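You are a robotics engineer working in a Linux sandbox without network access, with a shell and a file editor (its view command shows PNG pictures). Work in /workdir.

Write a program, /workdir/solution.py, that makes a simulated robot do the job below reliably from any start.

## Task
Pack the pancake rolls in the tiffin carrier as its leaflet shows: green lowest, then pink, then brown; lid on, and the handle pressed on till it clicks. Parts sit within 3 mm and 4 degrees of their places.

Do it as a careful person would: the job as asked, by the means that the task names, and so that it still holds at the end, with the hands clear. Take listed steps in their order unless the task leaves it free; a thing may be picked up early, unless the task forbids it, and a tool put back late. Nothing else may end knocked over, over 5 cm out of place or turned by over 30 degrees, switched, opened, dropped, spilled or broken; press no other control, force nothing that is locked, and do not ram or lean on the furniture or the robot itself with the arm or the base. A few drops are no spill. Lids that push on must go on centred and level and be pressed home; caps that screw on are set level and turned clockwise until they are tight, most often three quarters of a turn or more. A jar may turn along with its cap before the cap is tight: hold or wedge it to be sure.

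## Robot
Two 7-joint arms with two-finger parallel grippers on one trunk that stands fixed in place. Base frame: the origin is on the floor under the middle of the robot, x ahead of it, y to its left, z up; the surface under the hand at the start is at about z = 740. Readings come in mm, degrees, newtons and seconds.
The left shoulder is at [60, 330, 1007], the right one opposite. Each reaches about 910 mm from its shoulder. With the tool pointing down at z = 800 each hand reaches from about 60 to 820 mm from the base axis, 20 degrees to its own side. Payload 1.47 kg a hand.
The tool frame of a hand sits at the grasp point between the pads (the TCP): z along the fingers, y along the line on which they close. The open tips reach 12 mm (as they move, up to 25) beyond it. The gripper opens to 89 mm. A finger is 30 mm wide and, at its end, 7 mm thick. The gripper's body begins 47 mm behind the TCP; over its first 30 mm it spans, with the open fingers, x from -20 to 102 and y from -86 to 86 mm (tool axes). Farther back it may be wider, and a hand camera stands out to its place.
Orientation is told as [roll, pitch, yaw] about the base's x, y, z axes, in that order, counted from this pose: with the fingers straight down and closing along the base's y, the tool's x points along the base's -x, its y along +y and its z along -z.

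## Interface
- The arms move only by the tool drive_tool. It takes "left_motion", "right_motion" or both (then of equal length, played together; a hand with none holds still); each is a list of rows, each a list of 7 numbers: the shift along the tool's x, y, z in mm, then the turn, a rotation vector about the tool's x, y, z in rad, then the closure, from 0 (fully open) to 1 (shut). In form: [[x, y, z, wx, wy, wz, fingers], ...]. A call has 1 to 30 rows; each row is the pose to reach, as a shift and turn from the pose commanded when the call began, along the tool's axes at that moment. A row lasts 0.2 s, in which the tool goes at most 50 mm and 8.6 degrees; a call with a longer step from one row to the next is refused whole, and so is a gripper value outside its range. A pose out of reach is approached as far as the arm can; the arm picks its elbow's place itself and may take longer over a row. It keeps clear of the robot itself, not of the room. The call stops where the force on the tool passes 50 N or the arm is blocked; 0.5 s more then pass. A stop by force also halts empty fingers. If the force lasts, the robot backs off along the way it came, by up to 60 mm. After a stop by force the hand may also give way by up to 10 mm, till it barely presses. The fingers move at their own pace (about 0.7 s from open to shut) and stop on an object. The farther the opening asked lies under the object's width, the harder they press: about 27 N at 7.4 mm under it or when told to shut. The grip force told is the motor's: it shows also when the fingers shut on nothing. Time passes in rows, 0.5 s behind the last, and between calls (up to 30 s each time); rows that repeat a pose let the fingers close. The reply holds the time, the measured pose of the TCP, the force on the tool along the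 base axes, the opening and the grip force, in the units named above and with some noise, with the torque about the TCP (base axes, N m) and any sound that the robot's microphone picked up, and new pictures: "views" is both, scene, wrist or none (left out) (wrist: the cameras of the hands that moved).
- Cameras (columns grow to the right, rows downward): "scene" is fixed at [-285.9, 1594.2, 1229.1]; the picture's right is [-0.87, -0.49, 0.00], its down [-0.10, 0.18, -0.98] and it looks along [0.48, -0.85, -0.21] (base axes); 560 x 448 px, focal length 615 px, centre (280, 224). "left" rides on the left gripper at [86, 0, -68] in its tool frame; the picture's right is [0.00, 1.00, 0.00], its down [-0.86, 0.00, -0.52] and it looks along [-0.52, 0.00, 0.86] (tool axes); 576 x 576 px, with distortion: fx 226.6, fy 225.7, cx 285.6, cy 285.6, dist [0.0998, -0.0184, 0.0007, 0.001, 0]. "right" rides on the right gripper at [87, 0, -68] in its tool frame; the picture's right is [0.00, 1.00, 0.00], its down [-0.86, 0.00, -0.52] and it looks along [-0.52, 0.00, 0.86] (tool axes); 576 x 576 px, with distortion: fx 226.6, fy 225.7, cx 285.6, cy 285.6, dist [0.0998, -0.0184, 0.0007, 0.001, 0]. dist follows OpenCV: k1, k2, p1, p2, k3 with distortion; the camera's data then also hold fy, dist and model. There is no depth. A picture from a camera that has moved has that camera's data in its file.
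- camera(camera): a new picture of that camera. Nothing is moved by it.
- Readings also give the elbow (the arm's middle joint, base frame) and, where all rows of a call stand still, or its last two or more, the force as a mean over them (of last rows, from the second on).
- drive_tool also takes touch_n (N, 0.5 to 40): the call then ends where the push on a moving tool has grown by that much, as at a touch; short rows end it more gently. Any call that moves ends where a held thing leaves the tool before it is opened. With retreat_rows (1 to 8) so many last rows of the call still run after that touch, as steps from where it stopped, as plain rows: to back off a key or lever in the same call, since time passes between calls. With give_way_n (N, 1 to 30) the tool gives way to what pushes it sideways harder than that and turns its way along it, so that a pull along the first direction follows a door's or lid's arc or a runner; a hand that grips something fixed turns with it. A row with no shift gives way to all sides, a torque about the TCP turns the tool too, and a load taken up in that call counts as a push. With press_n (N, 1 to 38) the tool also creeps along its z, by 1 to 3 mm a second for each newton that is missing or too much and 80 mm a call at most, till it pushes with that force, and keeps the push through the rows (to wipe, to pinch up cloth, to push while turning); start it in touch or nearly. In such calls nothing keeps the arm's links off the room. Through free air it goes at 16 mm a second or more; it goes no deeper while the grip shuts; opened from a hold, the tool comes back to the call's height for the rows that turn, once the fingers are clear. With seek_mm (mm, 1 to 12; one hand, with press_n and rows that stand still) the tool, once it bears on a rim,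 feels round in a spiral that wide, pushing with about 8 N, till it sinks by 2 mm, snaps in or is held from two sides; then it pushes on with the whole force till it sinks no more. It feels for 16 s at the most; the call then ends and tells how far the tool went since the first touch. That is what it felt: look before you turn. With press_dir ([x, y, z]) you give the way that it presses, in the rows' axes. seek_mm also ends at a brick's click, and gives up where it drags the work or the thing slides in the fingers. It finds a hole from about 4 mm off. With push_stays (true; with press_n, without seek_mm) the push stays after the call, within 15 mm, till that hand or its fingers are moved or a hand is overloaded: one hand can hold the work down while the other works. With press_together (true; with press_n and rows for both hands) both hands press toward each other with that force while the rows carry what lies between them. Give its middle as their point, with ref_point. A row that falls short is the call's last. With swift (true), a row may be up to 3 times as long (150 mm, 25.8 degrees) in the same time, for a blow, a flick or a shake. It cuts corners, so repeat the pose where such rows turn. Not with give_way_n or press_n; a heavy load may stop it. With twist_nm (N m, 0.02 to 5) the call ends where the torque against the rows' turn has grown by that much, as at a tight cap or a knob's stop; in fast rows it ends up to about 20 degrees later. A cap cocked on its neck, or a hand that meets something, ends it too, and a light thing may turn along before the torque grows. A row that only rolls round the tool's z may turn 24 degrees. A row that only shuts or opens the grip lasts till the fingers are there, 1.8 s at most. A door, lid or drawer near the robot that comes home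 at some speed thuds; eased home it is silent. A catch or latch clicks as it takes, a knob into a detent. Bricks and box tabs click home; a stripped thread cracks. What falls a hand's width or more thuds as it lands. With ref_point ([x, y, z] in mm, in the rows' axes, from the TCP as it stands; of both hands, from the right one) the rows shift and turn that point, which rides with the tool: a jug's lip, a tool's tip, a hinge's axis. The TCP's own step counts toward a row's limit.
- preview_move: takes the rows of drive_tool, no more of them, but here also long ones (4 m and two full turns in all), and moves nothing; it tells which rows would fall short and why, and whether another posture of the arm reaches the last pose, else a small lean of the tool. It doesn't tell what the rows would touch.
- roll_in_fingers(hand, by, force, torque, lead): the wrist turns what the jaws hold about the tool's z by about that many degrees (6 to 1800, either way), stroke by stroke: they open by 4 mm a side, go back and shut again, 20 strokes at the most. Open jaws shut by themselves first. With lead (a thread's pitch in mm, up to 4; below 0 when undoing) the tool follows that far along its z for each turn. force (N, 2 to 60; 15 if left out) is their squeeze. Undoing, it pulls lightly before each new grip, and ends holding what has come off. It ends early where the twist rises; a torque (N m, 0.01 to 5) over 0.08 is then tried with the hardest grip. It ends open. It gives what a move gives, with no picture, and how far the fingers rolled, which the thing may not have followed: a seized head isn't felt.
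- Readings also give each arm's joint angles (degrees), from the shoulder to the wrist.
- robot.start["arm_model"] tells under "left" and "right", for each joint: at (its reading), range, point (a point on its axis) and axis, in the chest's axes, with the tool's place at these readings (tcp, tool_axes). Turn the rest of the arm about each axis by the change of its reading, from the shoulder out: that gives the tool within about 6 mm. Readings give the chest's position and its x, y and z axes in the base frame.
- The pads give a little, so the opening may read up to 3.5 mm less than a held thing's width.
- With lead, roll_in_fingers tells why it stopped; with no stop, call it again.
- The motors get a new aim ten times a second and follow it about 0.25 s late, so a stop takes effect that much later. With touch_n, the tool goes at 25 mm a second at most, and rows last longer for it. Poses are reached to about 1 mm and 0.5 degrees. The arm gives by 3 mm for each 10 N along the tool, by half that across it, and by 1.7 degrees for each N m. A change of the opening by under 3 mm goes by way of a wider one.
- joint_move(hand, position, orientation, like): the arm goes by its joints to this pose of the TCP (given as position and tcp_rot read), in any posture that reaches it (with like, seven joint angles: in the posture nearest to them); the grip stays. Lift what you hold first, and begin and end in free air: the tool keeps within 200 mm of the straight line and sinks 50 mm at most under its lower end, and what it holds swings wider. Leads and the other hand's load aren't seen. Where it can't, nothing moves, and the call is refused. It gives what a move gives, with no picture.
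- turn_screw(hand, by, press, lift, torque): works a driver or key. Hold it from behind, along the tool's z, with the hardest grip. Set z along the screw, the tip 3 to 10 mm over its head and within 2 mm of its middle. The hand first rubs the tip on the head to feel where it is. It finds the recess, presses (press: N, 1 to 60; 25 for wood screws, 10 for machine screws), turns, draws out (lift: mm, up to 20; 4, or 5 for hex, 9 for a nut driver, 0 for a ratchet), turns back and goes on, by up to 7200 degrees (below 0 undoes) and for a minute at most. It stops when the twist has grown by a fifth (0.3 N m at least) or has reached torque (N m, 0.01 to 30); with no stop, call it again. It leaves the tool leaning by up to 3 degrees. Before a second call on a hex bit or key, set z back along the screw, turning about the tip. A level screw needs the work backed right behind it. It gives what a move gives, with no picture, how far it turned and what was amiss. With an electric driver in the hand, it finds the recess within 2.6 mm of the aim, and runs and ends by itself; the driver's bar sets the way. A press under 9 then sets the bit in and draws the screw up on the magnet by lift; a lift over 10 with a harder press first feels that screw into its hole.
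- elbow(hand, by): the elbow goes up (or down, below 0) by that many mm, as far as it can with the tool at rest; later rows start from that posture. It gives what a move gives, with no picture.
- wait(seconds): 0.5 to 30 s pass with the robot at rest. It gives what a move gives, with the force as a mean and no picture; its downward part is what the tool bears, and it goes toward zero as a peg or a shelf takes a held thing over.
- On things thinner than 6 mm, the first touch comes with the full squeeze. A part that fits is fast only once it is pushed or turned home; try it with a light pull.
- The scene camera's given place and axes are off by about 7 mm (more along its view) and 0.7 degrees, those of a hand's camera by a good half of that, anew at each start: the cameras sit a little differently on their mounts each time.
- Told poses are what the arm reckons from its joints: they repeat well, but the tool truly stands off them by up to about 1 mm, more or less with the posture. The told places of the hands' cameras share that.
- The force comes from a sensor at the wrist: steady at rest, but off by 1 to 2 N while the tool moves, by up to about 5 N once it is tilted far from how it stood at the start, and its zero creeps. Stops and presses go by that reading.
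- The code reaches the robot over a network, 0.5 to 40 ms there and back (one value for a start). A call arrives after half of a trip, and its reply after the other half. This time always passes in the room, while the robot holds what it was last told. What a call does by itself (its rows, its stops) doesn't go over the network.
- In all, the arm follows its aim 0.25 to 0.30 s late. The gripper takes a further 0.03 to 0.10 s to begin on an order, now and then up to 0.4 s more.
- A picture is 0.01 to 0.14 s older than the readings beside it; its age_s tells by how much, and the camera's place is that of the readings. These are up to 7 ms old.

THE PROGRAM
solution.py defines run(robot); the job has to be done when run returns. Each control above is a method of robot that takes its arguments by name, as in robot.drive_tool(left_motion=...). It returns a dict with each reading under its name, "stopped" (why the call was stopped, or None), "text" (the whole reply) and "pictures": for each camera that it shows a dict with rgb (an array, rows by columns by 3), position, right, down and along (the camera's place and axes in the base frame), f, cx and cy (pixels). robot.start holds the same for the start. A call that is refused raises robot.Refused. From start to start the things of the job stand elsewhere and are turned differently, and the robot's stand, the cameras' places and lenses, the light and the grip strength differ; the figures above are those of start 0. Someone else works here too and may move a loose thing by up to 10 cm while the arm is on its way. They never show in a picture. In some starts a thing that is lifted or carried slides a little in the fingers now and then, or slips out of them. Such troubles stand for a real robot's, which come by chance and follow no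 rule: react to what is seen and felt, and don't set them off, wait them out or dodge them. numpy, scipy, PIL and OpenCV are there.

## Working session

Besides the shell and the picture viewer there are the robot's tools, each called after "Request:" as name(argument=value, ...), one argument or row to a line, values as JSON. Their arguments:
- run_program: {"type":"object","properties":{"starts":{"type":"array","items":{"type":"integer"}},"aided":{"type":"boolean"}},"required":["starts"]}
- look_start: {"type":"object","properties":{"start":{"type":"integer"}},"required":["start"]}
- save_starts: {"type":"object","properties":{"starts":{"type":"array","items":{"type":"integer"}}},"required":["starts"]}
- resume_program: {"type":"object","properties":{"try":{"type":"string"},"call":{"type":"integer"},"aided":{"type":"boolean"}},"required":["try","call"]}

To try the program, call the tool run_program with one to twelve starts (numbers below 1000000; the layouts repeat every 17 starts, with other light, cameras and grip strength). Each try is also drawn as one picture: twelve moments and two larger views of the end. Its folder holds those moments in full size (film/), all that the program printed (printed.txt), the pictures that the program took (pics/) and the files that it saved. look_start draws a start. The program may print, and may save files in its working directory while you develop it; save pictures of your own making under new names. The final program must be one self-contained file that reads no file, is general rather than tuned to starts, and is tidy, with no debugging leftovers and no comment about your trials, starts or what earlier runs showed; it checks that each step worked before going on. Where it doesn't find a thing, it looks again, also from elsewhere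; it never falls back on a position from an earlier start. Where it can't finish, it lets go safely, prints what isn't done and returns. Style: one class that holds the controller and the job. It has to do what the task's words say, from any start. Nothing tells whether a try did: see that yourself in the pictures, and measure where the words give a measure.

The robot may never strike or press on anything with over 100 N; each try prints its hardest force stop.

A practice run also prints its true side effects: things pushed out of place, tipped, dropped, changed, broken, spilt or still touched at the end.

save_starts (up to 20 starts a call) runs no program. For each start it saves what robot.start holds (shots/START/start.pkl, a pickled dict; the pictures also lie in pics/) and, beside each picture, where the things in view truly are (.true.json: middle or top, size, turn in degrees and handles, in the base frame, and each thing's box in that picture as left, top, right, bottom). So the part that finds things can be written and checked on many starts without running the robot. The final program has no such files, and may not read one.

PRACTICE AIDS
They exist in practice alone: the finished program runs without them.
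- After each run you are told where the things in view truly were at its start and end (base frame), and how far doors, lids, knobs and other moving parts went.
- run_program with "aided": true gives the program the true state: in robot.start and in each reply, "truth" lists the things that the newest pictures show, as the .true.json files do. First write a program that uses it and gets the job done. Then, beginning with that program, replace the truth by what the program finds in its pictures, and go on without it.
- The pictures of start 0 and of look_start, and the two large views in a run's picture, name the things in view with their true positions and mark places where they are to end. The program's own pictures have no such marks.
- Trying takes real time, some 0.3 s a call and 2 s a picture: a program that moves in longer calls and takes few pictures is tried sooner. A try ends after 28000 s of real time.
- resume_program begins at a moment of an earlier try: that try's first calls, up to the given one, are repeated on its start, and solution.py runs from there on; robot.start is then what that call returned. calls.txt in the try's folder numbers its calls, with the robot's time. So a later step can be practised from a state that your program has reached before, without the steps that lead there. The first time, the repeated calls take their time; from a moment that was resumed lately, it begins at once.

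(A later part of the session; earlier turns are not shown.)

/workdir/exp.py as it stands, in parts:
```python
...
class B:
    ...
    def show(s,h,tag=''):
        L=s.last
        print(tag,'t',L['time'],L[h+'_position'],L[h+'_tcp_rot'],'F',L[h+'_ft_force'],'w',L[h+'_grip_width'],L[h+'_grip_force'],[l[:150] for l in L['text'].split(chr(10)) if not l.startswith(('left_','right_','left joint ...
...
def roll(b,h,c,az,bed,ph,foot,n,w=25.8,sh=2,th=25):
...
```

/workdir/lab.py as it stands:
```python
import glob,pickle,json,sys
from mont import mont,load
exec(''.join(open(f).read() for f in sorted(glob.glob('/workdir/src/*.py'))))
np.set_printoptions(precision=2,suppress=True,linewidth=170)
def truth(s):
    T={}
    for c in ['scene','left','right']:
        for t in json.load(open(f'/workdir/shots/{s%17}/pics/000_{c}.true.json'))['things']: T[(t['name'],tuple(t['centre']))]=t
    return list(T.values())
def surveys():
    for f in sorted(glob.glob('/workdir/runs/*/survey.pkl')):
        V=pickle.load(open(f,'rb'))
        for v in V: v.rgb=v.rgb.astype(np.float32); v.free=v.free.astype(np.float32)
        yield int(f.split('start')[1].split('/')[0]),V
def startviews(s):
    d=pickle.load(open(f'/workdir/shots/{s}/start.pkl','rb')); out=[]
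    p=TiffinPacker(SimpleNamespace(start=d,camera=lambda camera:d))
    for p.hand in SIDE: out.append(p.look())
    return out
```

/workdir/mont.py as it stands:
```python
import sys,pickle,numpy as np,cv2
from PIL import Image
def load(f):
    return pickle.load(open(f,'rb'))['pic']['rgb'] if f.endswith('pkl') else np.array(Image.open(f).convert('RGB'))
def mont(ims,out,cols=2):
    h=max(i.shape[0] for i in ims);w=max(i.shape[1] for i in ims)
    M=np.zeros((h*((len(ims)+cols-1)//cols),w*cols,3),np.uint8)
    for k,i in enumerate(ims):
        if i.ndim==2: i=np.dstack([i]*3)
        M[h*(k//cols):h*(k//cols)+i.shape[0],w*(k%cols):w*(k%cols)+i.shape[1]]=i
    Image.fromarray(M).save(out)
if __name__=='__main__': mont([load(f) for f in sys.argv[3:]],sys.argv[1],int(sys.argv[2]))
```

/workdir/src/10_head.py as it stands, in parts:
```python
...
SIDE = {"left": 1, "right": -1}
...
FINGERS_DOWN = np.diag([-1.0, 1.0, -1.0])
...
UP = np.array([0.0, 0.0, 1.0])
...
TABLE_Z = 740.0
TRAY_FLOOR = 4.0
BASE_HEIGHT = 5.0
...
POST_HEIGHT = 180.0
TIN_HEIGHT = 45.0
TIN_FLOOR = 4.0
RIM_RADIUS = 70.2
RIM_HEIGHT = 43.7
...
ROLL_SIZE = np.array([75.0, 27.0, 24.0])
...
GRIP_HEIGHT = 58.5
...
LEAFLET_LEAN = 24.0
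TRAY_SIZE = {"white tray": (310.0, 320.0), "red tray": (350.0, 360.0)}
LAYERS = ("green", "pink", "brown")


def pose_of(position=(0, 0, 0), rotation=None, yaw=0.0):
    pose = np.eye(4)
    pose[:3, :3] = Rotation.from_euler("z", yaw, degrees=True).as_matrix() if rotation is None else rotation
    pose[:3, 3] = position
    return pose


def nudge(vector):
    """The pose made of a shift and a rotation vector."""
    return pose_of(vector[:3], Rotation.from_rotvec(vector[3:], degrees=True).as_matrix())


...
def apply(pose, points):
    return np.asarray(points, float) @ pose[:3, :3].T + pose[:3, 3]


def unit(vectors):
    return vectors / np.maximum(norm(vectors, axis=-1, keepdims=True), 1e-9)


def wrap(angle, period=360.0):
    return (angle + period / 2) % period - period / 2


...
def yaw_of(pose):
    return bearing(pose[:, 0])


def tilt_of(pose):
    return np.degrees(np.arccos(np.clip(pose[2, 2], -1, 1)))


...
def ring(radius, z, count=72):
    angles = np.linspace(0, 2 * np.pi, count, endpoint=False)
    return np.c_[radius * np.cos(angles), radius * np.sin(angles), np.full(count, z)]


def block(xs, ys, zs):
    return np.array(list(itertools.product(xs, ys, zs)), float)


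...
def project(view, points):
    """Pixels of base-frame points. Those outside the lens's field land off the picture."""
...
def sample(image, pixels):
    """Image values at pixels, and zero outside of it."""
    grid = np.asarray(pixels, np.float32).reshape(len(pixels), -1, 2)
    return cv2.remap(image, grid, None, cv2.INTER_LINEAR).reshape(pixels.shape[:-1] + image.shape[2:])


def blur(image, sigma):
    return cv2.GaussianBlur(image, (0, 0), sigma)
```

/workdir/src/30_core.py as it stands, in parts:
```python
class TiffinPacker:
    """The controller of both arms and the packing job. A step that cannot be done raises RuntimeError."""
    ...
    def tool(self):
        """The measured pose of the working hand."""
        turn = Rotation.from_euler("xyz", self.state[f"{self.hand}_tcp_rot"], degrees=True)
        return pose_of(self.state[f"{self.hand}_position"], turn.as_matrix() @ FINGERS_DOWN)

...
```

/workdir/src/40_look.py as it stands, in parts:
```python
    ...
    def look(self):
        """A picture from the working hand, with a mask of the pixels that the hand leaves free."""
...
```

View /tmp/a.png

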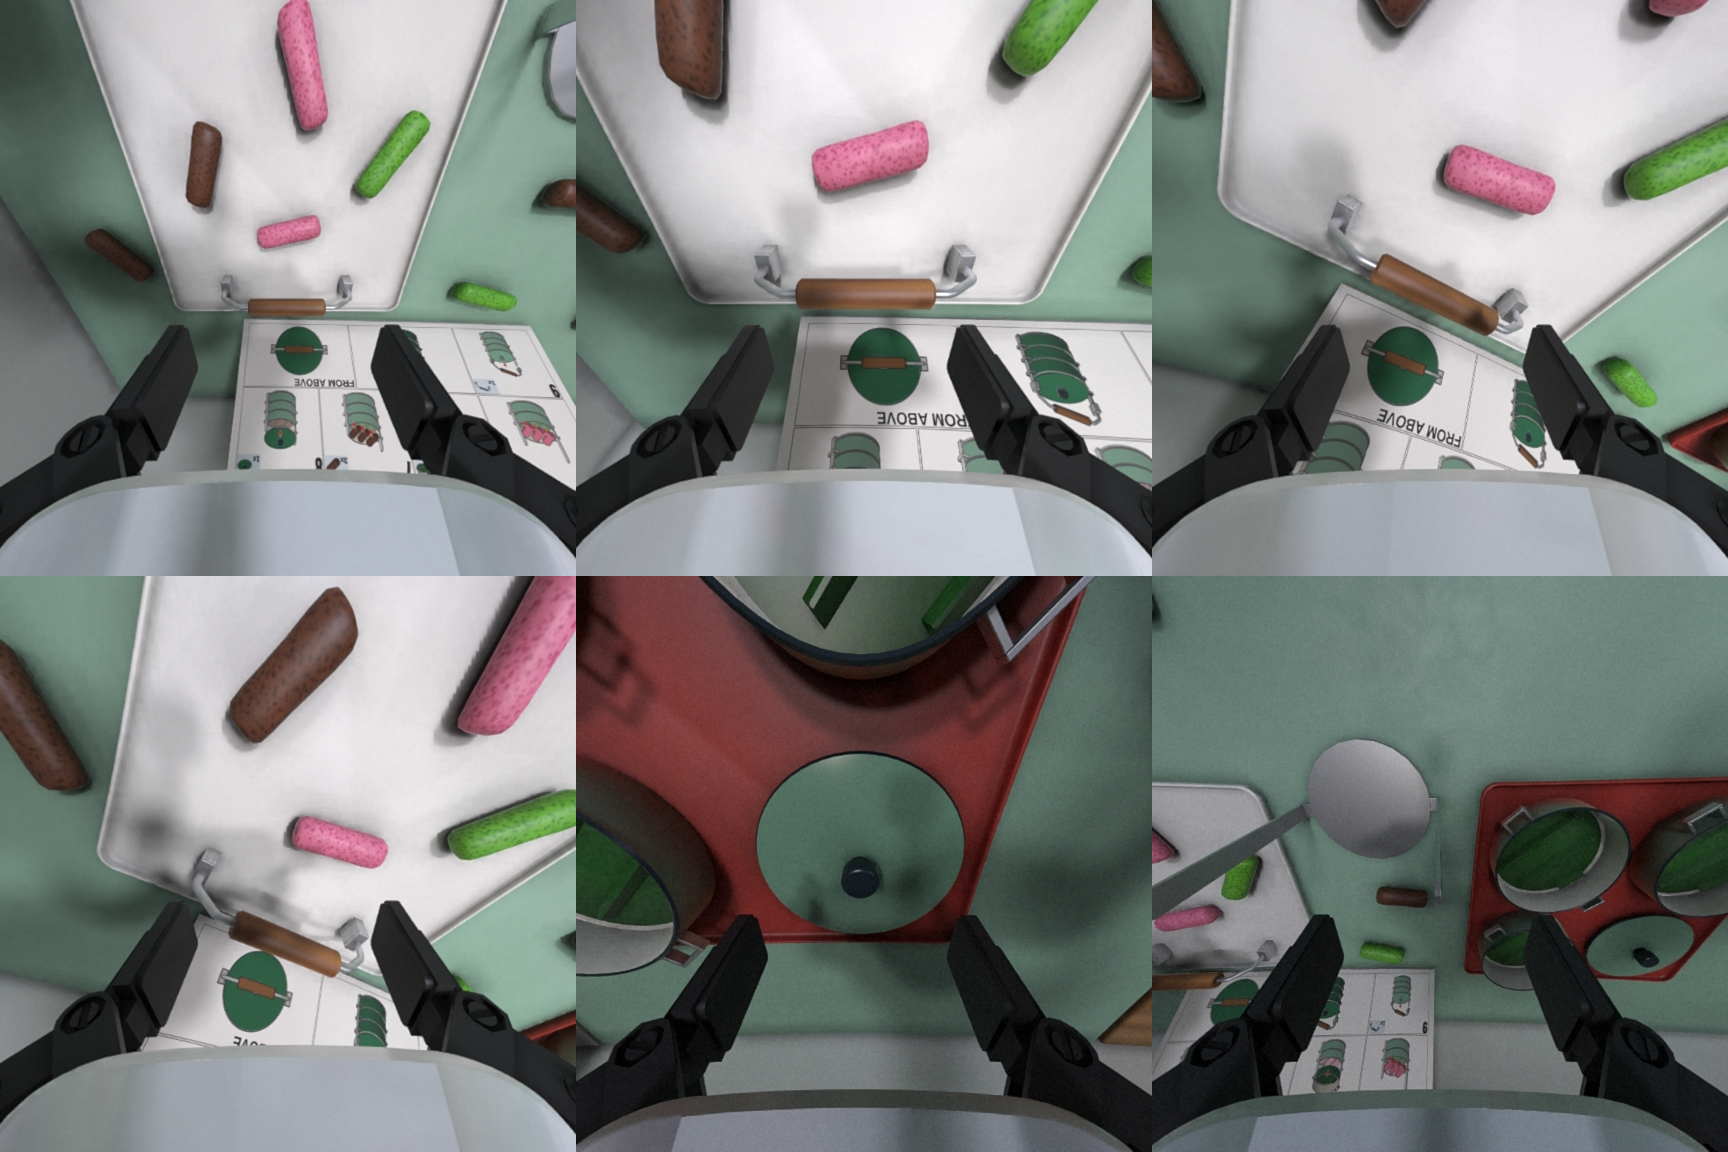

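```bash
cd /workdir && python -c "
from lab import *
import collections
C=collections.Counter((t['name'],tuple(t['size'])) for s in range(17) for t in truth(s))
for k in sorted(C): print(k,C[k])
print([ (t['centre'],t['yaw'],t['tilt']) for s in range(17) for t in truth(s) if 'leaflet' in t['name']])
"
cat > src/20_parts.py <<'E'


def roll_skin():
    around = np.linspace(0, 2 * np.pi, 32, endpoint=False)
    section = np.c_[np.cos(around), np.sin(around)]
    section = np.sign(section) * abs(section) ** 0.85 * ROLL_SIZE[1:] / 2
    profile = ((26.0, 1.0), (32.0, 0.95), (35.5, 0.78), (37.2, 0.5), (37.5, 0.1))
    return np.vstack([np.c_[np.full(32, end * x), section * scale] for x, scale in profile for end in (1, -1)])


def both(points, colour=None, thickness=0.0):
    """An outline and its twin across the middle of the part."""
    return [(points * [side, side, 1], colour, thickness) for side in (1, -1)]


def tray(length, width, colour):
    x, y = length / 2, width / 2
    return SimpleNamespace(
        count=1, reach=np.hypot(x, y), patch=(colour, 8, (length, width)),
        solids=[((-x, x), (-y, y), (-20, TRAY_FLOOR), 0), ((x - 8, x), (-y, y), (0, 12), 2),
                ((-x, x), (y - 8, y), (0, 12), 2)],
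        outlines=[(block((-x, x), (-y, y), [11]), colour, 0)])


# count: how many there are. reach: how far the part spreads from its origin, seen from above.
# patch: colour, height and size (or diameter) of what shows best from above.
# solids: spans of |x|, |y| and z (or of radius and z) and the rounding of the blocks that it is made of.
# outlines: points, colour and thickness of convex pieces whose edges show in pictures.
PARTS = {
    "red tray": tray(360, 350, "red"),
    "white tray": tray(320, 310, "grey"),
    "frame": SimpleNamespace(
        count=1, reach=85, patch=("grey", BASE_HEIGHT, (140,)),
        solids=[((-70, 70), None, (0, BASE_HEIGHT), 0), ((79, 82.6), (-8, 8), (0, POST_HEIGHT), 0)],
        outlines=[(ring(70, BASE_HEIGHT), "grey", 0), *both(block((60, 82.5), (-8, 8), [4]), "grey"),
                  *both(np.vstack([block((79.3, 82.4), (-8, 8), (0, 172)), block((80, 81.6), (-3, 3), [180])]))]),
    "leaflet": SimpleNamespace(
        count=1, reach=300, patch=("grey", 5, (420, 40)),
        solids=[((-210, 210), (-2, 2), (0, 297), 0)],
        outlines=[(block((-210, 210), [0], (0, 297)), None, 0)]),
    "tin": SimpleNamespace(
        count=3, reach=90, patch=("leaf", TIN_FLOOR + 3, (126,)),
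        solids=[((-68, 68), None, (0, TIN_FLOOR), 0), ((68.2, 71.4), None, (0, TIN_HEIGHT), 1),
                ((70, 87.5), (10.3, 13), (38, 42), 0), ((84.5, 87.5), (-13, 13), (38, 42), 0)],
        outlines=[(ring(RIM_RADIUS, RIM_HEIGHT), "dark", 1.3), (ring(RIM_RADIUS, RIM_HEIGHT), "light", -1.3),
                  (ring(65, TIN_FLOOR), "leaf", 0), *both(block((62, 87.5), (-13, 13), (38, 42))),
                  *both(block((62, 84.5), (-10.3, 10.3), [42]))]),
    "lid": SimpleNamespace(
        count=1, reach=75, patch=("black", 30, (25,)),
        solids=[((-73.5, 73.5), None, (4, 12), 3), ((-12.5, 12.5), None, (0, 36), 2)],
        outlines=[(ring(73.5, 8), None, 0), (np.vstack([ring(12.5, 24), ring(12.5, 34), ring(11, 36)]), "dark", 0)]),
    "handle": SimpleNamespace(
        count=1, reach=90, patch=("brown", GRIP_HEIGHT, (90, 20)),
        solids=[((-75, 75), (-10, 10), (48.5, 68.5), 9), ((74.5, 86.5), (-12.5, 12.5), (0, 24), 0),
                ((70, 84), (-4, 4), (24, 58), 3)],
        outlines=[(np.vstack([ring(10, end, 32) for end in (-45, 45)])[:, ::-1] + GRIP_HEIGHT * UP, "brown", 0),
                  *both(block((74.5, 86.5), (-12.5, 12.5), (0, 24)))]),
    **{colour: SimpleNamespace(
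        count=3, reach=40, patch=(colour, 2, (75, 28)),
        solids=[((-37.5, 37.5), (-13.5, 13.5), (-12, 12), 10)],
        outlines=[(roll_skin(), colour, 0)]) for colour in LAYERS},
}

# Spans of log(red / green), log(blue / green) and log(brightness), counted from the table's own.
COLOURS = {
    "table": ((-0.14, 0.09), (-0.16, 0.09), (-1.6, 1)),
    "grey": ((0.11, 0.33), (0.0, 0.3), (-0.9, 2)),
    "black": ((-0.2, 0.35), (0.05, 0.5), (-5, -0.9)),
    "red": ((0.8, 2), (-0.3, 0.2), (-2.5, 1)),
    "leaf": ((-0.9, -0.03), (-0.9, -0.16), (-2.8, -0.2)),
    "green": ((-0.7, 0.1), (-2, -0.4), (-2, 1)),
    "pink": ((0.42, 1.2), (0.18, 0.6), (-1.6, 1)),
    "brown": ((0.33, 0.9), (-0.5, 0.14), (-2.6, 0.5)),
}


def distance_to(thing, points):
    """Signed distances from base-frame points to a part."""
    x, y, z = np.moveaxis((points - thing.pose[:3, 3]) @ thing.pose[:3, :3], -1, 0)
    nearest = np.inf
    for xs, ys, zs, rounding in PARTS[thing.kind].solids:
        spans = ((abs(x), xs), (abs(y), ys), (z, zs)) if ys else ((np.hypot(x, y), xs), (z, zs))
        beyond = np.array([np.maximum(low - value, value - high) + rounding for value, (low, high) in spans])
        nearest = np.minimum(nearest, norm(beyond.clip(0), axis=0) + beyond.max(axis=0).clip(None, 0) - rounding)
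    return nearest


def silhouette(points, eye, spacing):
    """Points along the outline of a convex piece as an eye sees it, with tangents and outward normals."""
    ahead = unit(points.mean(axis=0) - eye)
    right = unit(np.cross(ahead, [0.6, 0.8, 0.01]))
    flat = (points - eye) @ np.c_[right, np.cross(ahead, right)] / ((points - eye) @ ahead).clip(1)[:, None]
    corners = points[cv2.convexHull(flat.astype(np.float32), returnPoints=False)[:, 0]]
    sides = np.roll(corners, -1, axis=0) - corners
    ends = np.cumsum(norm(sides, axis=1))
    along = np.arange(spacing / 2, ends[-1], spacing)
    index = np.searchsorted(ends, along)
    tangents = unit(sides[index])
    outline = corners[index] + sides[index] - tangents * (ends[index] - along)[:, None]
    return outline, tangents, unit(np.cross(tangents, outline - eye))
E
cat > src/50_find.py <<'E'

    # ---------------------------------------------------------------- finding parts

    @staticmethod
    def tints(rgb):
        logs = np.log(rgb + 6)
        return np.stack([logs[..., 0] - logs[..., 1], logs[..., 2] - logs[..., 1], np.log(rgb.mean(axis=-1) + 6)], -1)

    def learn_table_colour(self, views):
        tints = np.vstack([self.tints(blur(view.rgb, 1.5))[view.free > 0] for view in views])
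        greenish = (tints[:, 0] < -0.1) & (tints[:, 0] > -0.45) & (tints[:, 1] > -0.35)
        self.table_colour[self.hand] = np.median(tints[greenish], axis=0)

    def likeness(self, rgb, colour, hand):
        """From 0 to 1, how well pixels of a hand's camera match a named colour."""
        tints, (low, high) = self.tints(rgb) - self.table_colour[hand], np.array(COLOURS[colour], np.float32).T
        inside = np.minimum(tints - low, high - tints) / np.float32([0.1, 0.16, 0.4])
        return np.clip(0.5 + inside.min(axis=-1), 0, 1)

    def outline(self, thing, view, spacing=2.5):
        """Points, tangents, normals and colours of a part's edges in a view."""
        pieces = []
        for points, colour, thickness in PARTS[thing.kind].outlines:
            points, tangents, normals = silhouette(apply(thing.pose, points), view.camera[:3, 3], spacing)
            pieces.append((points + thickness * normals, tangents, normals, np.full(len(points), colour or "")))
        return [np.concatenate(column) for column in zip(*pieces)]

    def visible(self, points, view, thing):
        """Which points of a part show in a view, past the hand, the part itself and the other parts."""
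        shown = sample(view.free, project(view, points)) > 0.99
        way = view.camera[:3, 3] - points
        steps = np.minimum(np.r_[4:70:2.0, 70:230:3.0], norm(way, axis=1)[:, None])
        probes = points[:, None] + unit(way)[:, None] * steps[..., None]
        for other in [thing] * (thing.kind not in LAYERS) + self.others(thing):
            if shown.any() and norm(probes[shown, ::8, :2] - other.pose[:2, 3], axis=2).min() < PARTS[other.kind].reach:
                shown[shown] = distance_to(other, probes[shown]).min(axis=1) > (-0.7 if other is thing else 0.5)
        return shown

    def others(self, *these):
        return [thing for thing in self.things if all(thing is not this for this in these)]

    def edge_profiles(self, view, points, tangents, normals, colours, reach):
        """Edge strength across an outline, in half pixels to either side, and the size of a pixel there."""
        centres = project(view, points)
        along = unit(project(view, points + 0.1 * tangents) - centres)
        outward = (project(view, points + 0.1 * normals) - centres) * 10
        outward -= along * (outward * along).sum(axis=1, keepdims=True)
        steps = np.arange(-2 * reach - 5, 2 * reach + 6) / 2
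        lines = centres[:, None] + unit(outward)[:, None] * steps[:, None]
        rgb = sum(sample(view.rgb, lines + along[:, None] * shift) for shift in (-2, -1, 0, 1, 2)) / 5
        rgb = (rgb[:, :-2] + rgb[:, 1:-1] + rgb[:, 2:]) / 3
        inner, outer = rgb[:, :-8], rgb[:, 8:]
        strength = norm(rgb[:, 5:-3] - rgb[:, 3:-5], axis=2) / (rgb.mean(axis=(1, 2))[:, None] + 25)
        for colour in set(colours) - {""}:
            rows = colours == colour
            if colour in COLOURS:
                fall = self.likeness(inner[rows], colour, view.hand) - self.likeness(outer[rows], colour, view.hand)
                strength[rows] *= np.clip(2 * fall, 0, 1)
            else:
                strength[rows] *= (inner[rows].sum(axis=2) < outer[rows].sum(axis=2)) == (colour == "dark")
        strength *= sample(view.free, lines[:, 5:-5]) > 0.5
        return strength, 1 / np.maximum(norm(outward, axis=1), 1e-3)

    def fit(self, thing, views, freedom=(8, 8, 1, 0.3, 0.3, 8), searches=(10, 6, 4, 3, 2, 2)):
        """Moves a part's pose onto the edges that the views show. Gives the share of its outline that is found.

        The freedom is how far off the pose may be, along and about the part's own axes.
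        """
        prior, change, support = thing.pose, np.zeros(6), 0.0
        for reach in searches:
            rows, misses, weights, whole = [], [], [], 1
            for view in views:
                edges = self.outline(thing, view)
                shown, whole = self.visible(edges[0], view, thing), len(edges[0])
                if shown.sum() < 8:
                    continue
                points, tangents, normals, colours = (column[shown] for column in edges)
                strength, pixel = self.edge_profiles(view, points, tangents, normals, colours, reach)
                before, here, after = strength[:, :-2], strength[:, 1:-1], strength[:, 2:]
                offsets = (np.arange(1 - 2 * reach, 2 * reach)
                           + ((after - before) / np.maximum(4 * here - 2 * (after + before), 1e-6)).clip(-1, 1)) / 2
                peaks = (here > before) * (here >= after) * here ** 2 / (here ** 2 + 0.07 ** 2)
                best = np.arange(len(points)), (peaks * np.exp(-(offsets / reach) ** 2)).argmax(axis=1)
                local, facing = apply(inv(thing.pose), points), normals @ thing.pose[:3, :3]
                rows.append(np.c_[facing, np.radians(np.cross(local, facing))] / pixel[:, None])
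                misses.append(offsets[best])
                weights.append(peaks[best])
            if not rows:
                return 0.0
            rows, misses, weights = map(np.concatenate, (rows, misses, weights))
            stiffness, step = 4 / np.square(freedom), np.zeros(6)
            for scale in (reach, reach / 2, reach / 4, reach / 4):
                trust = weights / (1 + ((misses - rows @ step) / scale) ** 2) ** 2
                step = np.linalg.solve(rows.T * trust @ rows + np.diag(stiffness),
                                       rows.T @ (trust * misses) - stiffness * change)
            change += step
            thing.pose = prior @ nudge(change)
            support = weights @ (abs(misses - rows @ step) < 1.3) / max(len(rows), 0.3 * whole)
        return support

    def best_turn(self, thing, views):
        """Turns a round part so that its lugs or posts lie on the strongest edges."""
        def score(pose):
            total = 0.0
            for view in views:
                edges = self.outline(SimpleNamespace(kind=thing.kind, pose=pose), view)
                outer = norm(apply(inv(pose), edges[0])[:, :2], axis=1) > 74
                strength = self.edge_profiles(view, *(column[outer] for column in edges), 1)[0].max(axis=1)
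                total += np.sum(strength / (strength + 0.1))
            return total

        thing.pose = max((thing.pose @ pose_of(yaw=yaw) for yaw in np.arange(0, 180, 1.5)), key=score)

    def from_above(self, views, colour, level):
        """Maps of the table at a height: how well each place matches a colour, and how well it is seen."""
        total, seen = 0, 0
        for view in views:
            ground = MAP + level * UP
            pixels = project(view, ground)
            weight = sample(view.free, pixels) * (300 / norm(ground - view.camera[:3, 3], axis=2)) ** 4
            total = total + weight * sample(self.likeness(blur(view.rgb, 0.8), colour, view.hand), pixels)
            seen = seen + weight
        return (total / (seen + 1e-6)).astype(np.float32), (seen > 0.04).astype(np.float32)

    def floor_under(self, place):
        trays = [thing for thing in self.things if "tray" in thing.kind]
        return TABLE_Z + TRAY_FLOOR * any(distance_to(tray, np.r_[place[:2], TABLE_Z]) < 0 for tray in trays)

    def candidates(self, kind, views):
        """Poses at which the views show a part's patch of colour, the likeliest first."""
        colour, height, size = PARTS[kind].patch
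        middle = ROLL_SIZE[2] / 2 * (kind in LAYERS)
        match, seen = self.from_above(views, colour, TABLE_Z + 2 + middle + height)
        for thing in self.things:
            if colour == "grey" == PARTS[thing.kind].patch[0] and thing.kind != kind:
                match *= distance_to(thing, MAP + (TABLE_Z + 2) * UP) > 2
        half = int(norm(size) / 2 / MAP_STEP) + 8
        offsets = (np.indices((2 * half + 1,) * 2).transpose(1, 2, 0) - half) * MAP_STEP
        yaws = np.arange(-180, 0, min(10.0, 900 / size[0])) if len(size) == 2 else [0.0]
        scores = []
        for yaw in yaws:
            local = abs(offsets @ pose_of(yaw=yaw)[:2, :2]) if len(size) == 2 else norm(offsets, axis=2)[..., None]
            beyond = (local - np.array(size) / 2).max(axis=2)
            inside, around = beyond < 0, (beyond > 2) & (beyond < 12)
            scores.append(cv2.filter2D(match * seen, -1, inside / inside.sum() - around / around.sum()))
        score, turn = np.max(scores, axis=0), np.argmax(scores, axis=0)
        for _ in range(PARTS[kind].count + 5):
            at = np.unravel_index(score.argmax(), score.shape)
            if score[at] < 0.2:
                return
            self.last_score = score[at]
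            yield pose_of(MAP[at] + (self.floor_under(MAP[at]) + middle) * UP, yaw=yaws[turn[at]])
            score[norm(MAP - MAP[at], axis=2) < max(30, 0.4 * size[0])] = 0
E
python - <<'E'
import re
s=open('/workdir/src/10_head.py').read()
s=s.replace('''TRAY_SIZE = {"white tray": (310.0, 320.0), "red tray": (350.0, 360.0)}\n''','')
s=s.replace('''LAYERS = ("green", "pink", "brown")
''','''LAYERS = ("green", "pink", "brown")

# The places of the table that are searched.
MAP_STEP = 2.5
MAP = np.stack(np.meshgrid(np.arange(180, 1150, MAP_STEP), np.arange(-750, 700, MAP_STEP), 0.0, indexing="ij"), -1)[:, :, 0]
''')
open('/workdir/src/10_head.py','w').write(s)
E
cat >> lab.py <<'E'
NAME={'carrier frame':'frame','enamel tin':'tin','enamel lid':'lid','carrier handle':'handle','green pancake roll':'green','pink pancake roll':'pink','brown pancake roll':'brown','white parts tray':'white tray','red parts tray':'red tray','carrier leaflet':'leaflet'}
def tthings(T):
    out=[]
    for t in T:
        k=NAME.get(t['name'])
        if k: out.append(SimpleNamespace(kind=k,pose=pose_of([*t['centre'][:2],t['centre'][2] if k in LAYERS else t['foot_top_z'][0]],yaw=t['yaw']),tilt=t['tilt']))
    return out
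def err(th,TT):
    c=[t for t in TT if t.kind==th.kind]
    if not c: return np.full(4,np.nan)
    t=min(c,key=lambda t:norm(t.pose[:3,3]-th.pose[:3,3]))
    return np.r_[th.pose[:3,3]-t.pose[:3,3],0 if th.kind=='lid' else wrap(yaw_of(th.pose)-yaw_of(t.pose),180)]
def draw(p,view,things,k=2):
    im=cv2.resize(np.clip(view.rgb*1.3,0,255).astype(np.uint8),None,fx=k,fy=k,interpolation=cv2.INTER_CUBIC)
    for th in things:
        e=p.outline(th,view); sh=p.visible(e[0],view,th)
        for q in project(view,e[0][sh]): cv2.circle(im,tuple((((q+.5)*k-.5)*8).round().astype(int)),6,(255,255,0),-1,cv2.LINE_AA,3)
    return im
E
cat > t1.py <<'E'
from lab import *
import time
for s,V in surveys():
    p=TiffinPacker(SimpleNamespace(start=None)); TT=tthings(truth(s))
    for p.hand in SIDE: p.learn_table_colour([v for v in V if v.hand==p.hand])
    print('start',s)
    for kind in PARTS:
        if kind=='leaflet': continue
        t0=time.time(); n=0
        for pose in p.candidates(kind,V):
            th=SimpleNamespace(kind=kind,pose=pose); e0=err(th,TT)
            vs=sorted(V,key=lambda v:-p.visible(p.outline(th,v,10)[0],v,th).mean()/norm(v.camera[:3,3]-pose[:3,3]))[:4]
            sup=p.fit(th,vs)
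            if kind in('frame','tin'): p.best_turn(th,vs); sup=p.fit(th,vs)
            print('  ',kind,'score %.2f sup %.2f'%(p.last_score,sup),e0,err(th,TT),'%.1fs'%(time.time()-t0))
            n+=1
            if n<=PARTS[kind].count: p.things.append(th)
            else: break
    mont([draw(p,V[i],p.things) for i in (2,8)],f'/tmp/s{s}.png',2)
    if len(sys.argv)>1 and s>=int(sys.argv[1]): break
E
python t1.py 1
```

```text
('brown pancake roll', (75.0, 27.0, 24.0)) 51
('carrier frame', (165.0, 140.0, 180.0)) 17
('carrier handle', (173.0, 25.0, 69.0)) 17
('enamel lid', (147.0, 147.0, 36.0)) 17
('enamel tin', (175.0, 143.0, 45.0)) 51
('green pancake roll', (75.0, 27.0, 24.0)) 51
('pink pancake roll', (75.0, 27.0, 24.0)) 51
('red parts tray', (360.0, 350.0, 12.0)) 2
('white parts tray', (320.0, 310.0, 12.0)) 15
[]
start 0
   red tray score 0.32 sup 0.74 [nan nan nan nan] [nan nan nan nan] 2.4s
   white tray score 0.84 sup 0.84 [-0.5  0.   0.   0. ] [ 0.01 -0.29  0.1   0.09] 2.1s
   white tray score 0.43 sup 0.28 [  27. -460.    0.    0.] [  27.93 -457.97   -0.28    0.06] 2.3s
   frame score 0.86 sup 0.78 [ 0.  0.  0. 86.] [ 0.61  0.    2.33 -0.21] 2.6s
   frame score 0.39 sup 0.24 [375.    7.5   0.   86. ] [383.93   6.3   -0.02  32.36] 4.8s
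   tin score 0.92 sup 0.70 [  3.    2.5   0.  -45. ] [ 0.07  0.73 -0.19  0.17] 3.1s
   tin score 0.82 sup 0.67 [ -0.5   7.5   0.  -45. ] [-0.78  0.02  0.58  0.17] 5.2s
   tin score 0.82 sup 0.73 [ -0.5   2.5   0.  -45. ] [-0.4   0.2   0.78  0.12] 7.4s
   tin score 0.21 sup 0.14 [ 140.5 -507.5   -4.   -45. ] [ 136.4  -506.95   -4.8   -65.85] 9.4s
   lid score 0.84 sup 0.82 [0.5 2.5 0.  0. ] [ 1.43  4.02 -1.    0.  ] 1.2s
   lid score 0.48 sup 0.10 [ 188.  -912.5   -4.     0. ] [ 183.9  -915.84   -4.02    0.  ] 1.4s
   handle score 0.94 sup 0.77 [2. 0. 0. 0.] [ 0.12 -0.53 -0.32  0.08] 1.4s
   handle score 0.62 sup 0.11 [-150.5  -70.     0.    70. ] [-154.99  -66.83   -0.06   67.28] 1.7s
   green score 0.92 sup 0.86 [ 2.5 -0.5  0.   0. ] [ 0.21 -0.6  -0.15  0.26] 1.4s
   green score 0.90 sup 0.88 [-2.5  1.   0.  -4. ] [ 0.11  0.33 -0.08  0.06] 1.5s
   green score 0.83 sup 0.94 [1. 0. 0. 2.] [ 0.29 -0.79 -0.5  -0.32] 1.6s
   green score 0.46 sup 0.29 [-190.  451.    4.  -74.] [-186.81  452.67    4.03  -80.18] 1.7s
   pink score 0.89 sup 0.79 [1.  2.5 0.  1. ] [1.06 0.38 0.03 0.46] 1.4s
   pink score 0.88 sup 0.89 [ 1.5 -2.   0.  -3. ] [ 0.73 -0.46 -0.47  0.17] 1.5s
   pink score 0.88 sup 0.76 [-0.5 -1.5  0.   1. ] [ 0.85 -0.83 -0.19 -0.13] 1.6s
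   pink score 0.45 sup 0.32 [-6. 28.  0. -3.] [-6.14 28.47 -0.07 -0.22] 1.7s
   brown score 0.91 sup 0.90 [0.5 3.  0.  1. ] [ 0.28 -0.22 -0.48 -0.22] 1.3s
   brown score 0.86 sup 0.98 [0.5 0.  0.  0. ] [ 0.43 -0.58 -0.44 -1.  ] 1.4s
   brown score 0.84 sup 0.95 [-1.5 -0.5  0.   6. ] [-0.05 -0.88 -0.24  0.32] 1.5s
   brown score 0.72 sup 0.14 [170.5  67.5   0.  -70. ] [169.52  65.37  -0.01 -69.83] 1.6s
start 1
   red tray score 0.29 sup 0.73 [nan nan nan nan] [nan nan nan nan] 2.6s
   white tray score 0.81 sup 0.86 [-0.5  2.5  0.   0. ] [-0.2   1.28  0.86  0.  ] 2.6s
   white tray score 0.46 sup 0.33 [142.     5.     4.     2.81] [139.85   1.38   1.73  -0.09] 2.9s
   frame score 0.91 sup 0.67 [ -2.   3.   0. -84.] [-0.35  1.41  0.91  0.52] 3.3s
   frame score 0.44 sup 0.14 [ 228. -182.    0.  -84.] [ 229.41 -180.29    0.12   29.3 ] 5.5s
   tin score 0.92 sup 0.70 [ -0.5   2.5   0.  -45. ] [-0.73  1.17  0.85  0.23] 3.0s
   tin score 0.85 sup 0.70 [  3.   5.   0. -45.] [-0.55  2.01  0.29  0.12] 5.5s
   tin score 0.77 sup 0.65 [ -0.5  10.    0.  -45. ] [-1.23  0.66  0.83  0.12] 8.1s
   lid score 0.78 sup 0.85 [0.5 5.  0.  0. ] [ 1.2   5.06 -0.3   0.  ] 1.1s
   lid score 0.54 sup 0.07 [ 148. -965.   -4.    0.] [ 141.52 -956.98   -4.2     0.  ] 1.2s
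   handle score 0.96 sup 0.80 [ 1.  3.  0. -1.] [ 0.18  1.07  0.03 -0.35] 1.4s
   handle score 0.59 sup 0.34 [-286.5 -187.    -4.    79. ] [-280.44 -190.34   -3.87   77.85] 1.6s
   green score 0.89 sup 0.88 [-3.5  1.5  0.  -3. ] [-0.15  1.78 -0.2   0.02] 1.3s
   green score 0.85 sup 0.80 [1.  1.5 0.  3. ] [-0.02  1.35 -0.03  1.09] 1.4s
   green score 0.80 sup 0.94 [ 1.  -0.5  0.  -3. ] [ 0.58  1.05 -0.45 -0.36] 1.5s
   green score 0.46 sup 0.22 [-18.5 256.5   4.  -63. ] [-18.19 259.83   4.01 -59.48] 1.6s
   pink score 0.90 sup 0.82 [2.5 2.  0.  1. ] [ 0.6   1.11 -0.11 -0.57] 1.3s
   pink score 0.88 sup 0.72 [-0.5  1.   0.   2. ] [ 0.21  1.35 -0.14  0.5 ] 1.4s
   pink score 0.88 sup 0.82 [ 2.  3.  0. -2.] [ 0.74  0.61 -0.08  0.18] 1.6s
   pink score 0.47 sup 0.18 [-27.5  -3.    0.    1. ] [-27.09  -3.44  -0.01   1.8 ] 1.7s
   brown score 0.83 sup 0.81 [1.5 0.  0.  3. ] [ 0.05  0.54 -0.28  0.59] 1.3s
   brown score 0.82 sup 0.88 [1.5 0.5 0.  1. ] [ 0.08  0.73 -0.39 -0.26] 1.4s
   brown score 0.80 sup 0.95 [1. 2. 0. 0.] [-0.23  0.33 -0.4   0.42] 1.5s
   brown score 0.58 sup 0.01 [ 274.  -142.5    4.   -37. ] [ 274.95 -142.97    4.01  -37.37] 1.6s
```

```bash
cd /workdir && cat geo.py | head -40; python -c "
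import numpy as np; print(np.load('he0_left.npy'))"; cat runs/008_start0/printed.txt
cat >> lab.py <<'E'
def packer0():
    s,V=next(surveys()); p=TiffinPacker(SimpleNamespace(start=None))
    for p.hand in SIDE:
        vs=[v for v in V if v.hand==p.hand]; p.learn_table_colour(vs); p.mount[p.hand]=inv(vs[0].told)@vs[0].camera
    return p
def oldview(p,f,hand):
    d=pickle.load(open('/workdir/runs/'+f+'.pkl','rb')); p.hand=hand
    p.state={hand+'_position':d['pose'][0],hand+'_tcp_rot':Rotation.from_matrix(d['pose'][1]@FINGERS_DOWN).as_euler('xyz',degrees=True),hand+'_grip_width':d.get('w') or 89}
    p.robot=SimpleNamespace(camera=lambda camera:{'pictures':{hand:d['pic']},**p.state,'text':''})
    v=p.look(); v.truth=tthings(d['truth'] or []); return v
E
cat > t2.py <<'E'
from lab import *
p=packer0(); ims=[]
for f,h,kinds in (('003_start0/l0','left',['lid']),('007_start0/t2a','left',['tin']),('007_start0/t2c','left',['tin']),('007_start0/h1','right',['handle']),('007_start0/h3','right',['handle']),('007_start0/l3','left',['lid'])):
    v=oldview(p,f,h); p.things=v.truth
    th=min([t for t in v.truth if t.kind in kinds],key=lambda t:norm(t.pose[:3,3]-v.tool[:3,3])); T=[SimpleNamespace(**vars(th))]
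    sup=p.fit(th,[v],(3,3,1,1,1,3)); print(f,sup,err(th,T),tilt_of(th.pose))
    im=draw(p,v,[th]+[t for t in v.truth if t.kind=='frame'],3); c=(project(v,th.pose[:3,3]+30*UP)*3).astype(int).clip(450,1728-450)
    ims.append(cv2.resize(im[c[1]-450:c[1]+450,c[0]-450:c[0]+450],(660,660),interpolation=cv2.INTER_AREA))
mont(ims,'/tmp/a.png',3)
E
python t2.py
```

```text
import numpy as np, cv2, pickle
def cam(p):
    R=np.array([p['right'],p['down'],p['along']],float)
    K=np.array([[p['f'],0,p['cx']],[0,p.get('fy',p['f']),p['cy']],[0,0,1.]])
    return R,np.array(p['position'],float),K,np.array(p.get('dist',[0]*5),float)
def proj(p,X):
    R,c,K,d=cam(p); Y=(np.array(X,float).reshape(-1,3)-c)@R.T
    return cv2.projectPoints(Y,np.zeros(3),np.zeros(3),K,d)[0].reshape(-1,2)
def ray(p,uv):
    R,c,K,d=cam(p); n=cv2.undistortPointsIter(np.array(uv,float).reshape(-1,1,2),K,d,None,None,(3,50,1e-8)).reshape(-1,2)
    return np.c_[n,np.ones(len(n))]@R
def onz(p,uv,z):
    r=ray(p,uv); c=np.array(p['position']); return c+r*((z-c[2])/r[:,2])[:,None]
def tri(obs):
    A=np.zeros((3,3));b=np.zeros(3)
    for p,uv in obs:
        r=ray(p,uv)[0]; r/=np.linalg.norm(r); M=np.eye(3)-np.outer(r,r); A+=M;b+=M@np.array(p['position'])
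    return np.linalg.solve(A,b)
def plane(p,o,u,v,w,h,s):
    a,b=np.meshgrid((np.arange(int(w*s))+.5)/s-w/2,(np.arange(int(h*s))+.5)/s-h/2)
    X=np.array(o)+a[...,None]*np.array(u)+b[...,None]*np.array(v)
    uv=proj(p,X).reshape(*a.shape,2).astype(np.float32)
    return cv2.remap(np.ascontiguousarray(p['rgb']),uv[...,0],uv[...,1],cv2.INTER_CUBIC)
[ 1.97407767 -2.6015643   1.67723556  0.01800472  0.16339568 -0.21113774]
left [ 2.02 -2.01  1.8 ] [ 0.1   0.25 -0.31] [11.6, -15.9, 13.3, 132.6, -27.8, 59.9, 44.6]
right [ 0.9   3.02 -1.45] [-0.14  0.2   0.02] [31.2, -15.7, -4.8, 132.4, -33.0, 62.1, 48.8]
003_start0/l0 0.9334916 [-0.24  1.    0.01  0.  ] 0.09433639228648848
007_start0/t2a 0.67393374 [0.17 0.21 0.44 0.25] 0.5851641083155469
007_start0/t2c 0.60181046 [1.27 0.46 1.16 0.65] 1.0814061668709491
007_start0/h1 0.74825215 [ 0.72 -1.63  0.08  0.2 ] 0.34537703199606584
007_start0/h3 0.4721574 [-0.39 -1.44 -0.07  0.81] 0.1015542862901621
007_start0/l3 0.75892526 [-0.79  0.15  0.69  0.  ] 0.4459467760848329
```

View /tmp/a.png

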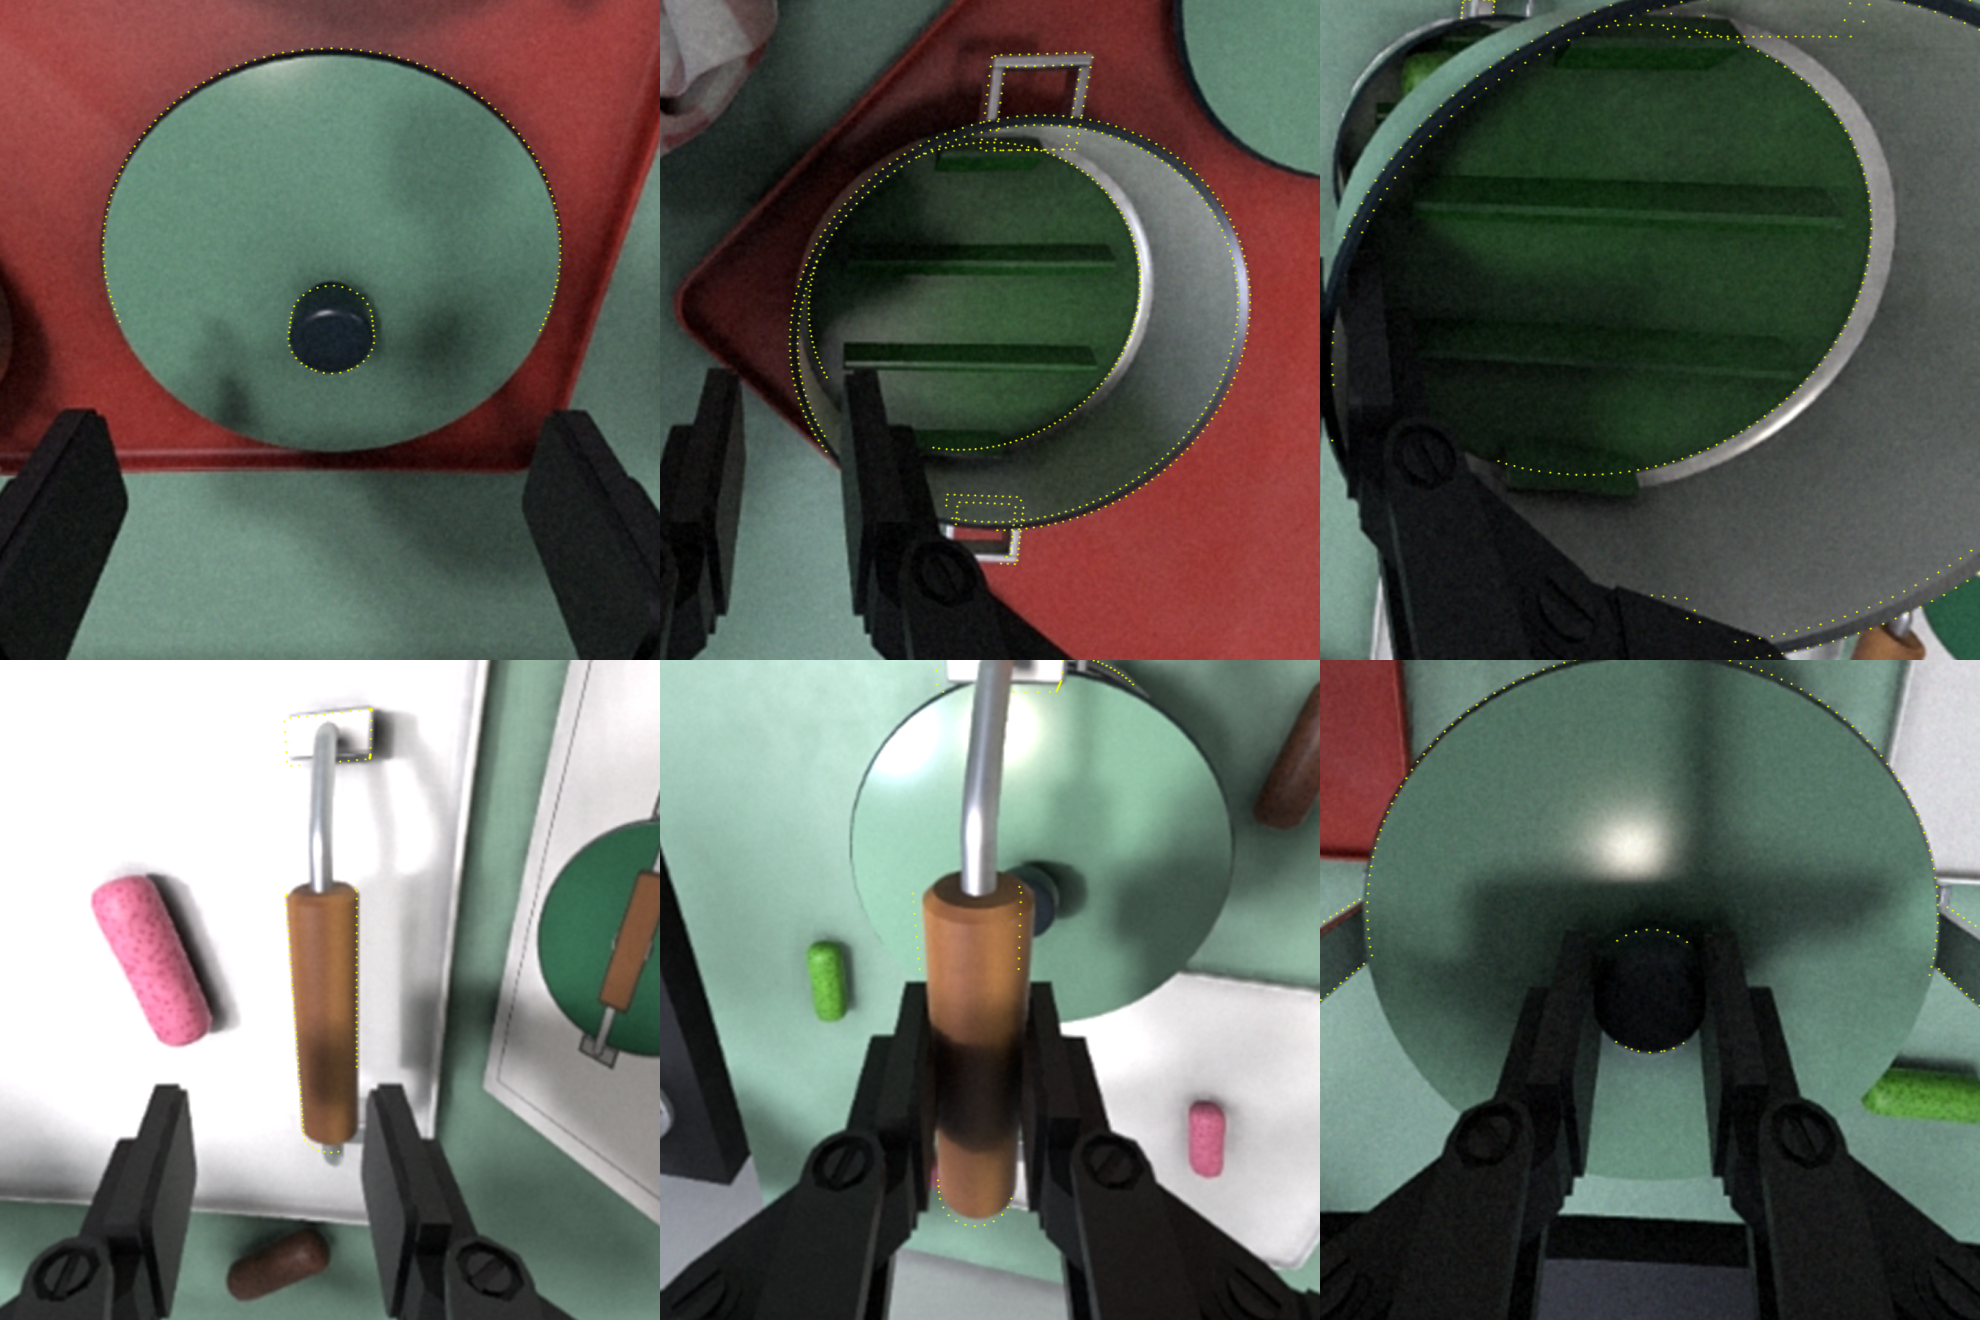

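```bash
cd /workdir && cat >> lab.py <<'E'
def rect(v,pose,ua,va,ur,vr,k=5,w=0):
    U,W=np.meshgrid(np.arange(ur[0],ur[1],1/k),np.arange(vr[1],vr[0],-1/k))
    P=np.full(U.shape+(3,),float(w)); P[...,ua]=U; P[...,va]=W
    px=project(v,apply(pose,P)).astype(np.float32)
    im=np.clip(cv2.remap(v.rgb,px,None,cv2.INTER_CUBIC),0,255).astype(np.uint8)
    for u in range(-200,200,10):
        for q in range(-200,200,10):
            cv2.circle(im,(int((u-ur[0])*k),int((vr[1]-q)*k)),2 if u%50==0 or q%50==0 else 1,(0,0,255) if u and q else (255,255,0),-1)
    return im
E
cat > t3.py <<'E'
from lab import *
p=packer0(); ims=[]
H=pose_of([728,-220,744],yaw=-90)
L=[]
for f in sorted(glob.glob('runs/00[3-7]_start0/*.pkl')):
    n=f[5:-4]; d=pickle.load(open(f,'rb'))
    if d['pose'] is None: continue
    b=n.split('/')[1]
    h='right' if b[0] in 'hrabc' or b.startswith('leaf') else 'left'
    v=oldview(p,n,h)
    for t in v.truth:
        if t.kind=='handle' and t.pose[2,3]<750:
            e=apply(inv(t.pose),v.camera[:3,3]); fr=sample(v.free,project(v,apply(t.pose,block((-80,0,80),[0],(10,50))))).mean()
            if norm(e)<300 and fr>.6: L.append((np.degrees(np.arctan2(abs(e[1]),e[2]-40)),n,v,t,e))
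L.sort(key=lambda a:-a[0])
for a,n,v,t,e in L[:6]:
    print(n,e); ims.append(rect(v,t.pose,0,2,(-100,100),(-15,85),4.5))
mont(ims,'/tmp/a.png',2)
print([(n,e.round()) for a,n,v,t,e in L])
E
python t3.py
```

```text
003_start0/h3 [  75.98 -124.5   175.6 ]
004_start0/right03 [ -64.48 -141.73  205.5 ]
004_start0/right06 [ 80.17 -97.22 195.7 ]
003_start0/h1 [  2.29 -84.17 187.1 ]
005_start0/r2 [ -94.82 -106.41  229.1 ]
004_start0/right08 [  1.39 -78.2  191.66]
[('003_start0/h3', array([  76., -124.,  176.])), ('004_start0/right03', array([ -64., -142.,  206.])), ('004_start0/right06', array([ 80., -97., 196.])), ('003_start0/h1', array([  2., -84., 187.])), ('005_start0/r2', array([ -95., -106.,  229.])), ('004_start0/right08', array([  1., -78., 192.])), ('003_start0/h2', array([ 44., -74., 185.])), ('004_start0/right02', array([-82., -96., 246.])), ('004_start0/right10', array([ 81., -58., 195.])), ('004_start0/right09', array([-78., -57., 195.])), ('003_start0/leaf4', array([-20., -44., 165.])), ('004_start0/right05', array([ 83., -69., 251.])), ('004_start0/right07', array([ 18., -61., 235.])), ('004_start0/right01', array([-19., -61., 256.])), ('004_start0/right04', array([-57., -48., 222.])), ('007_start0/h1', array([-82.,  16., 200.])), ('004_start0/right11', array([  1.,   7., 176.]))]
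```

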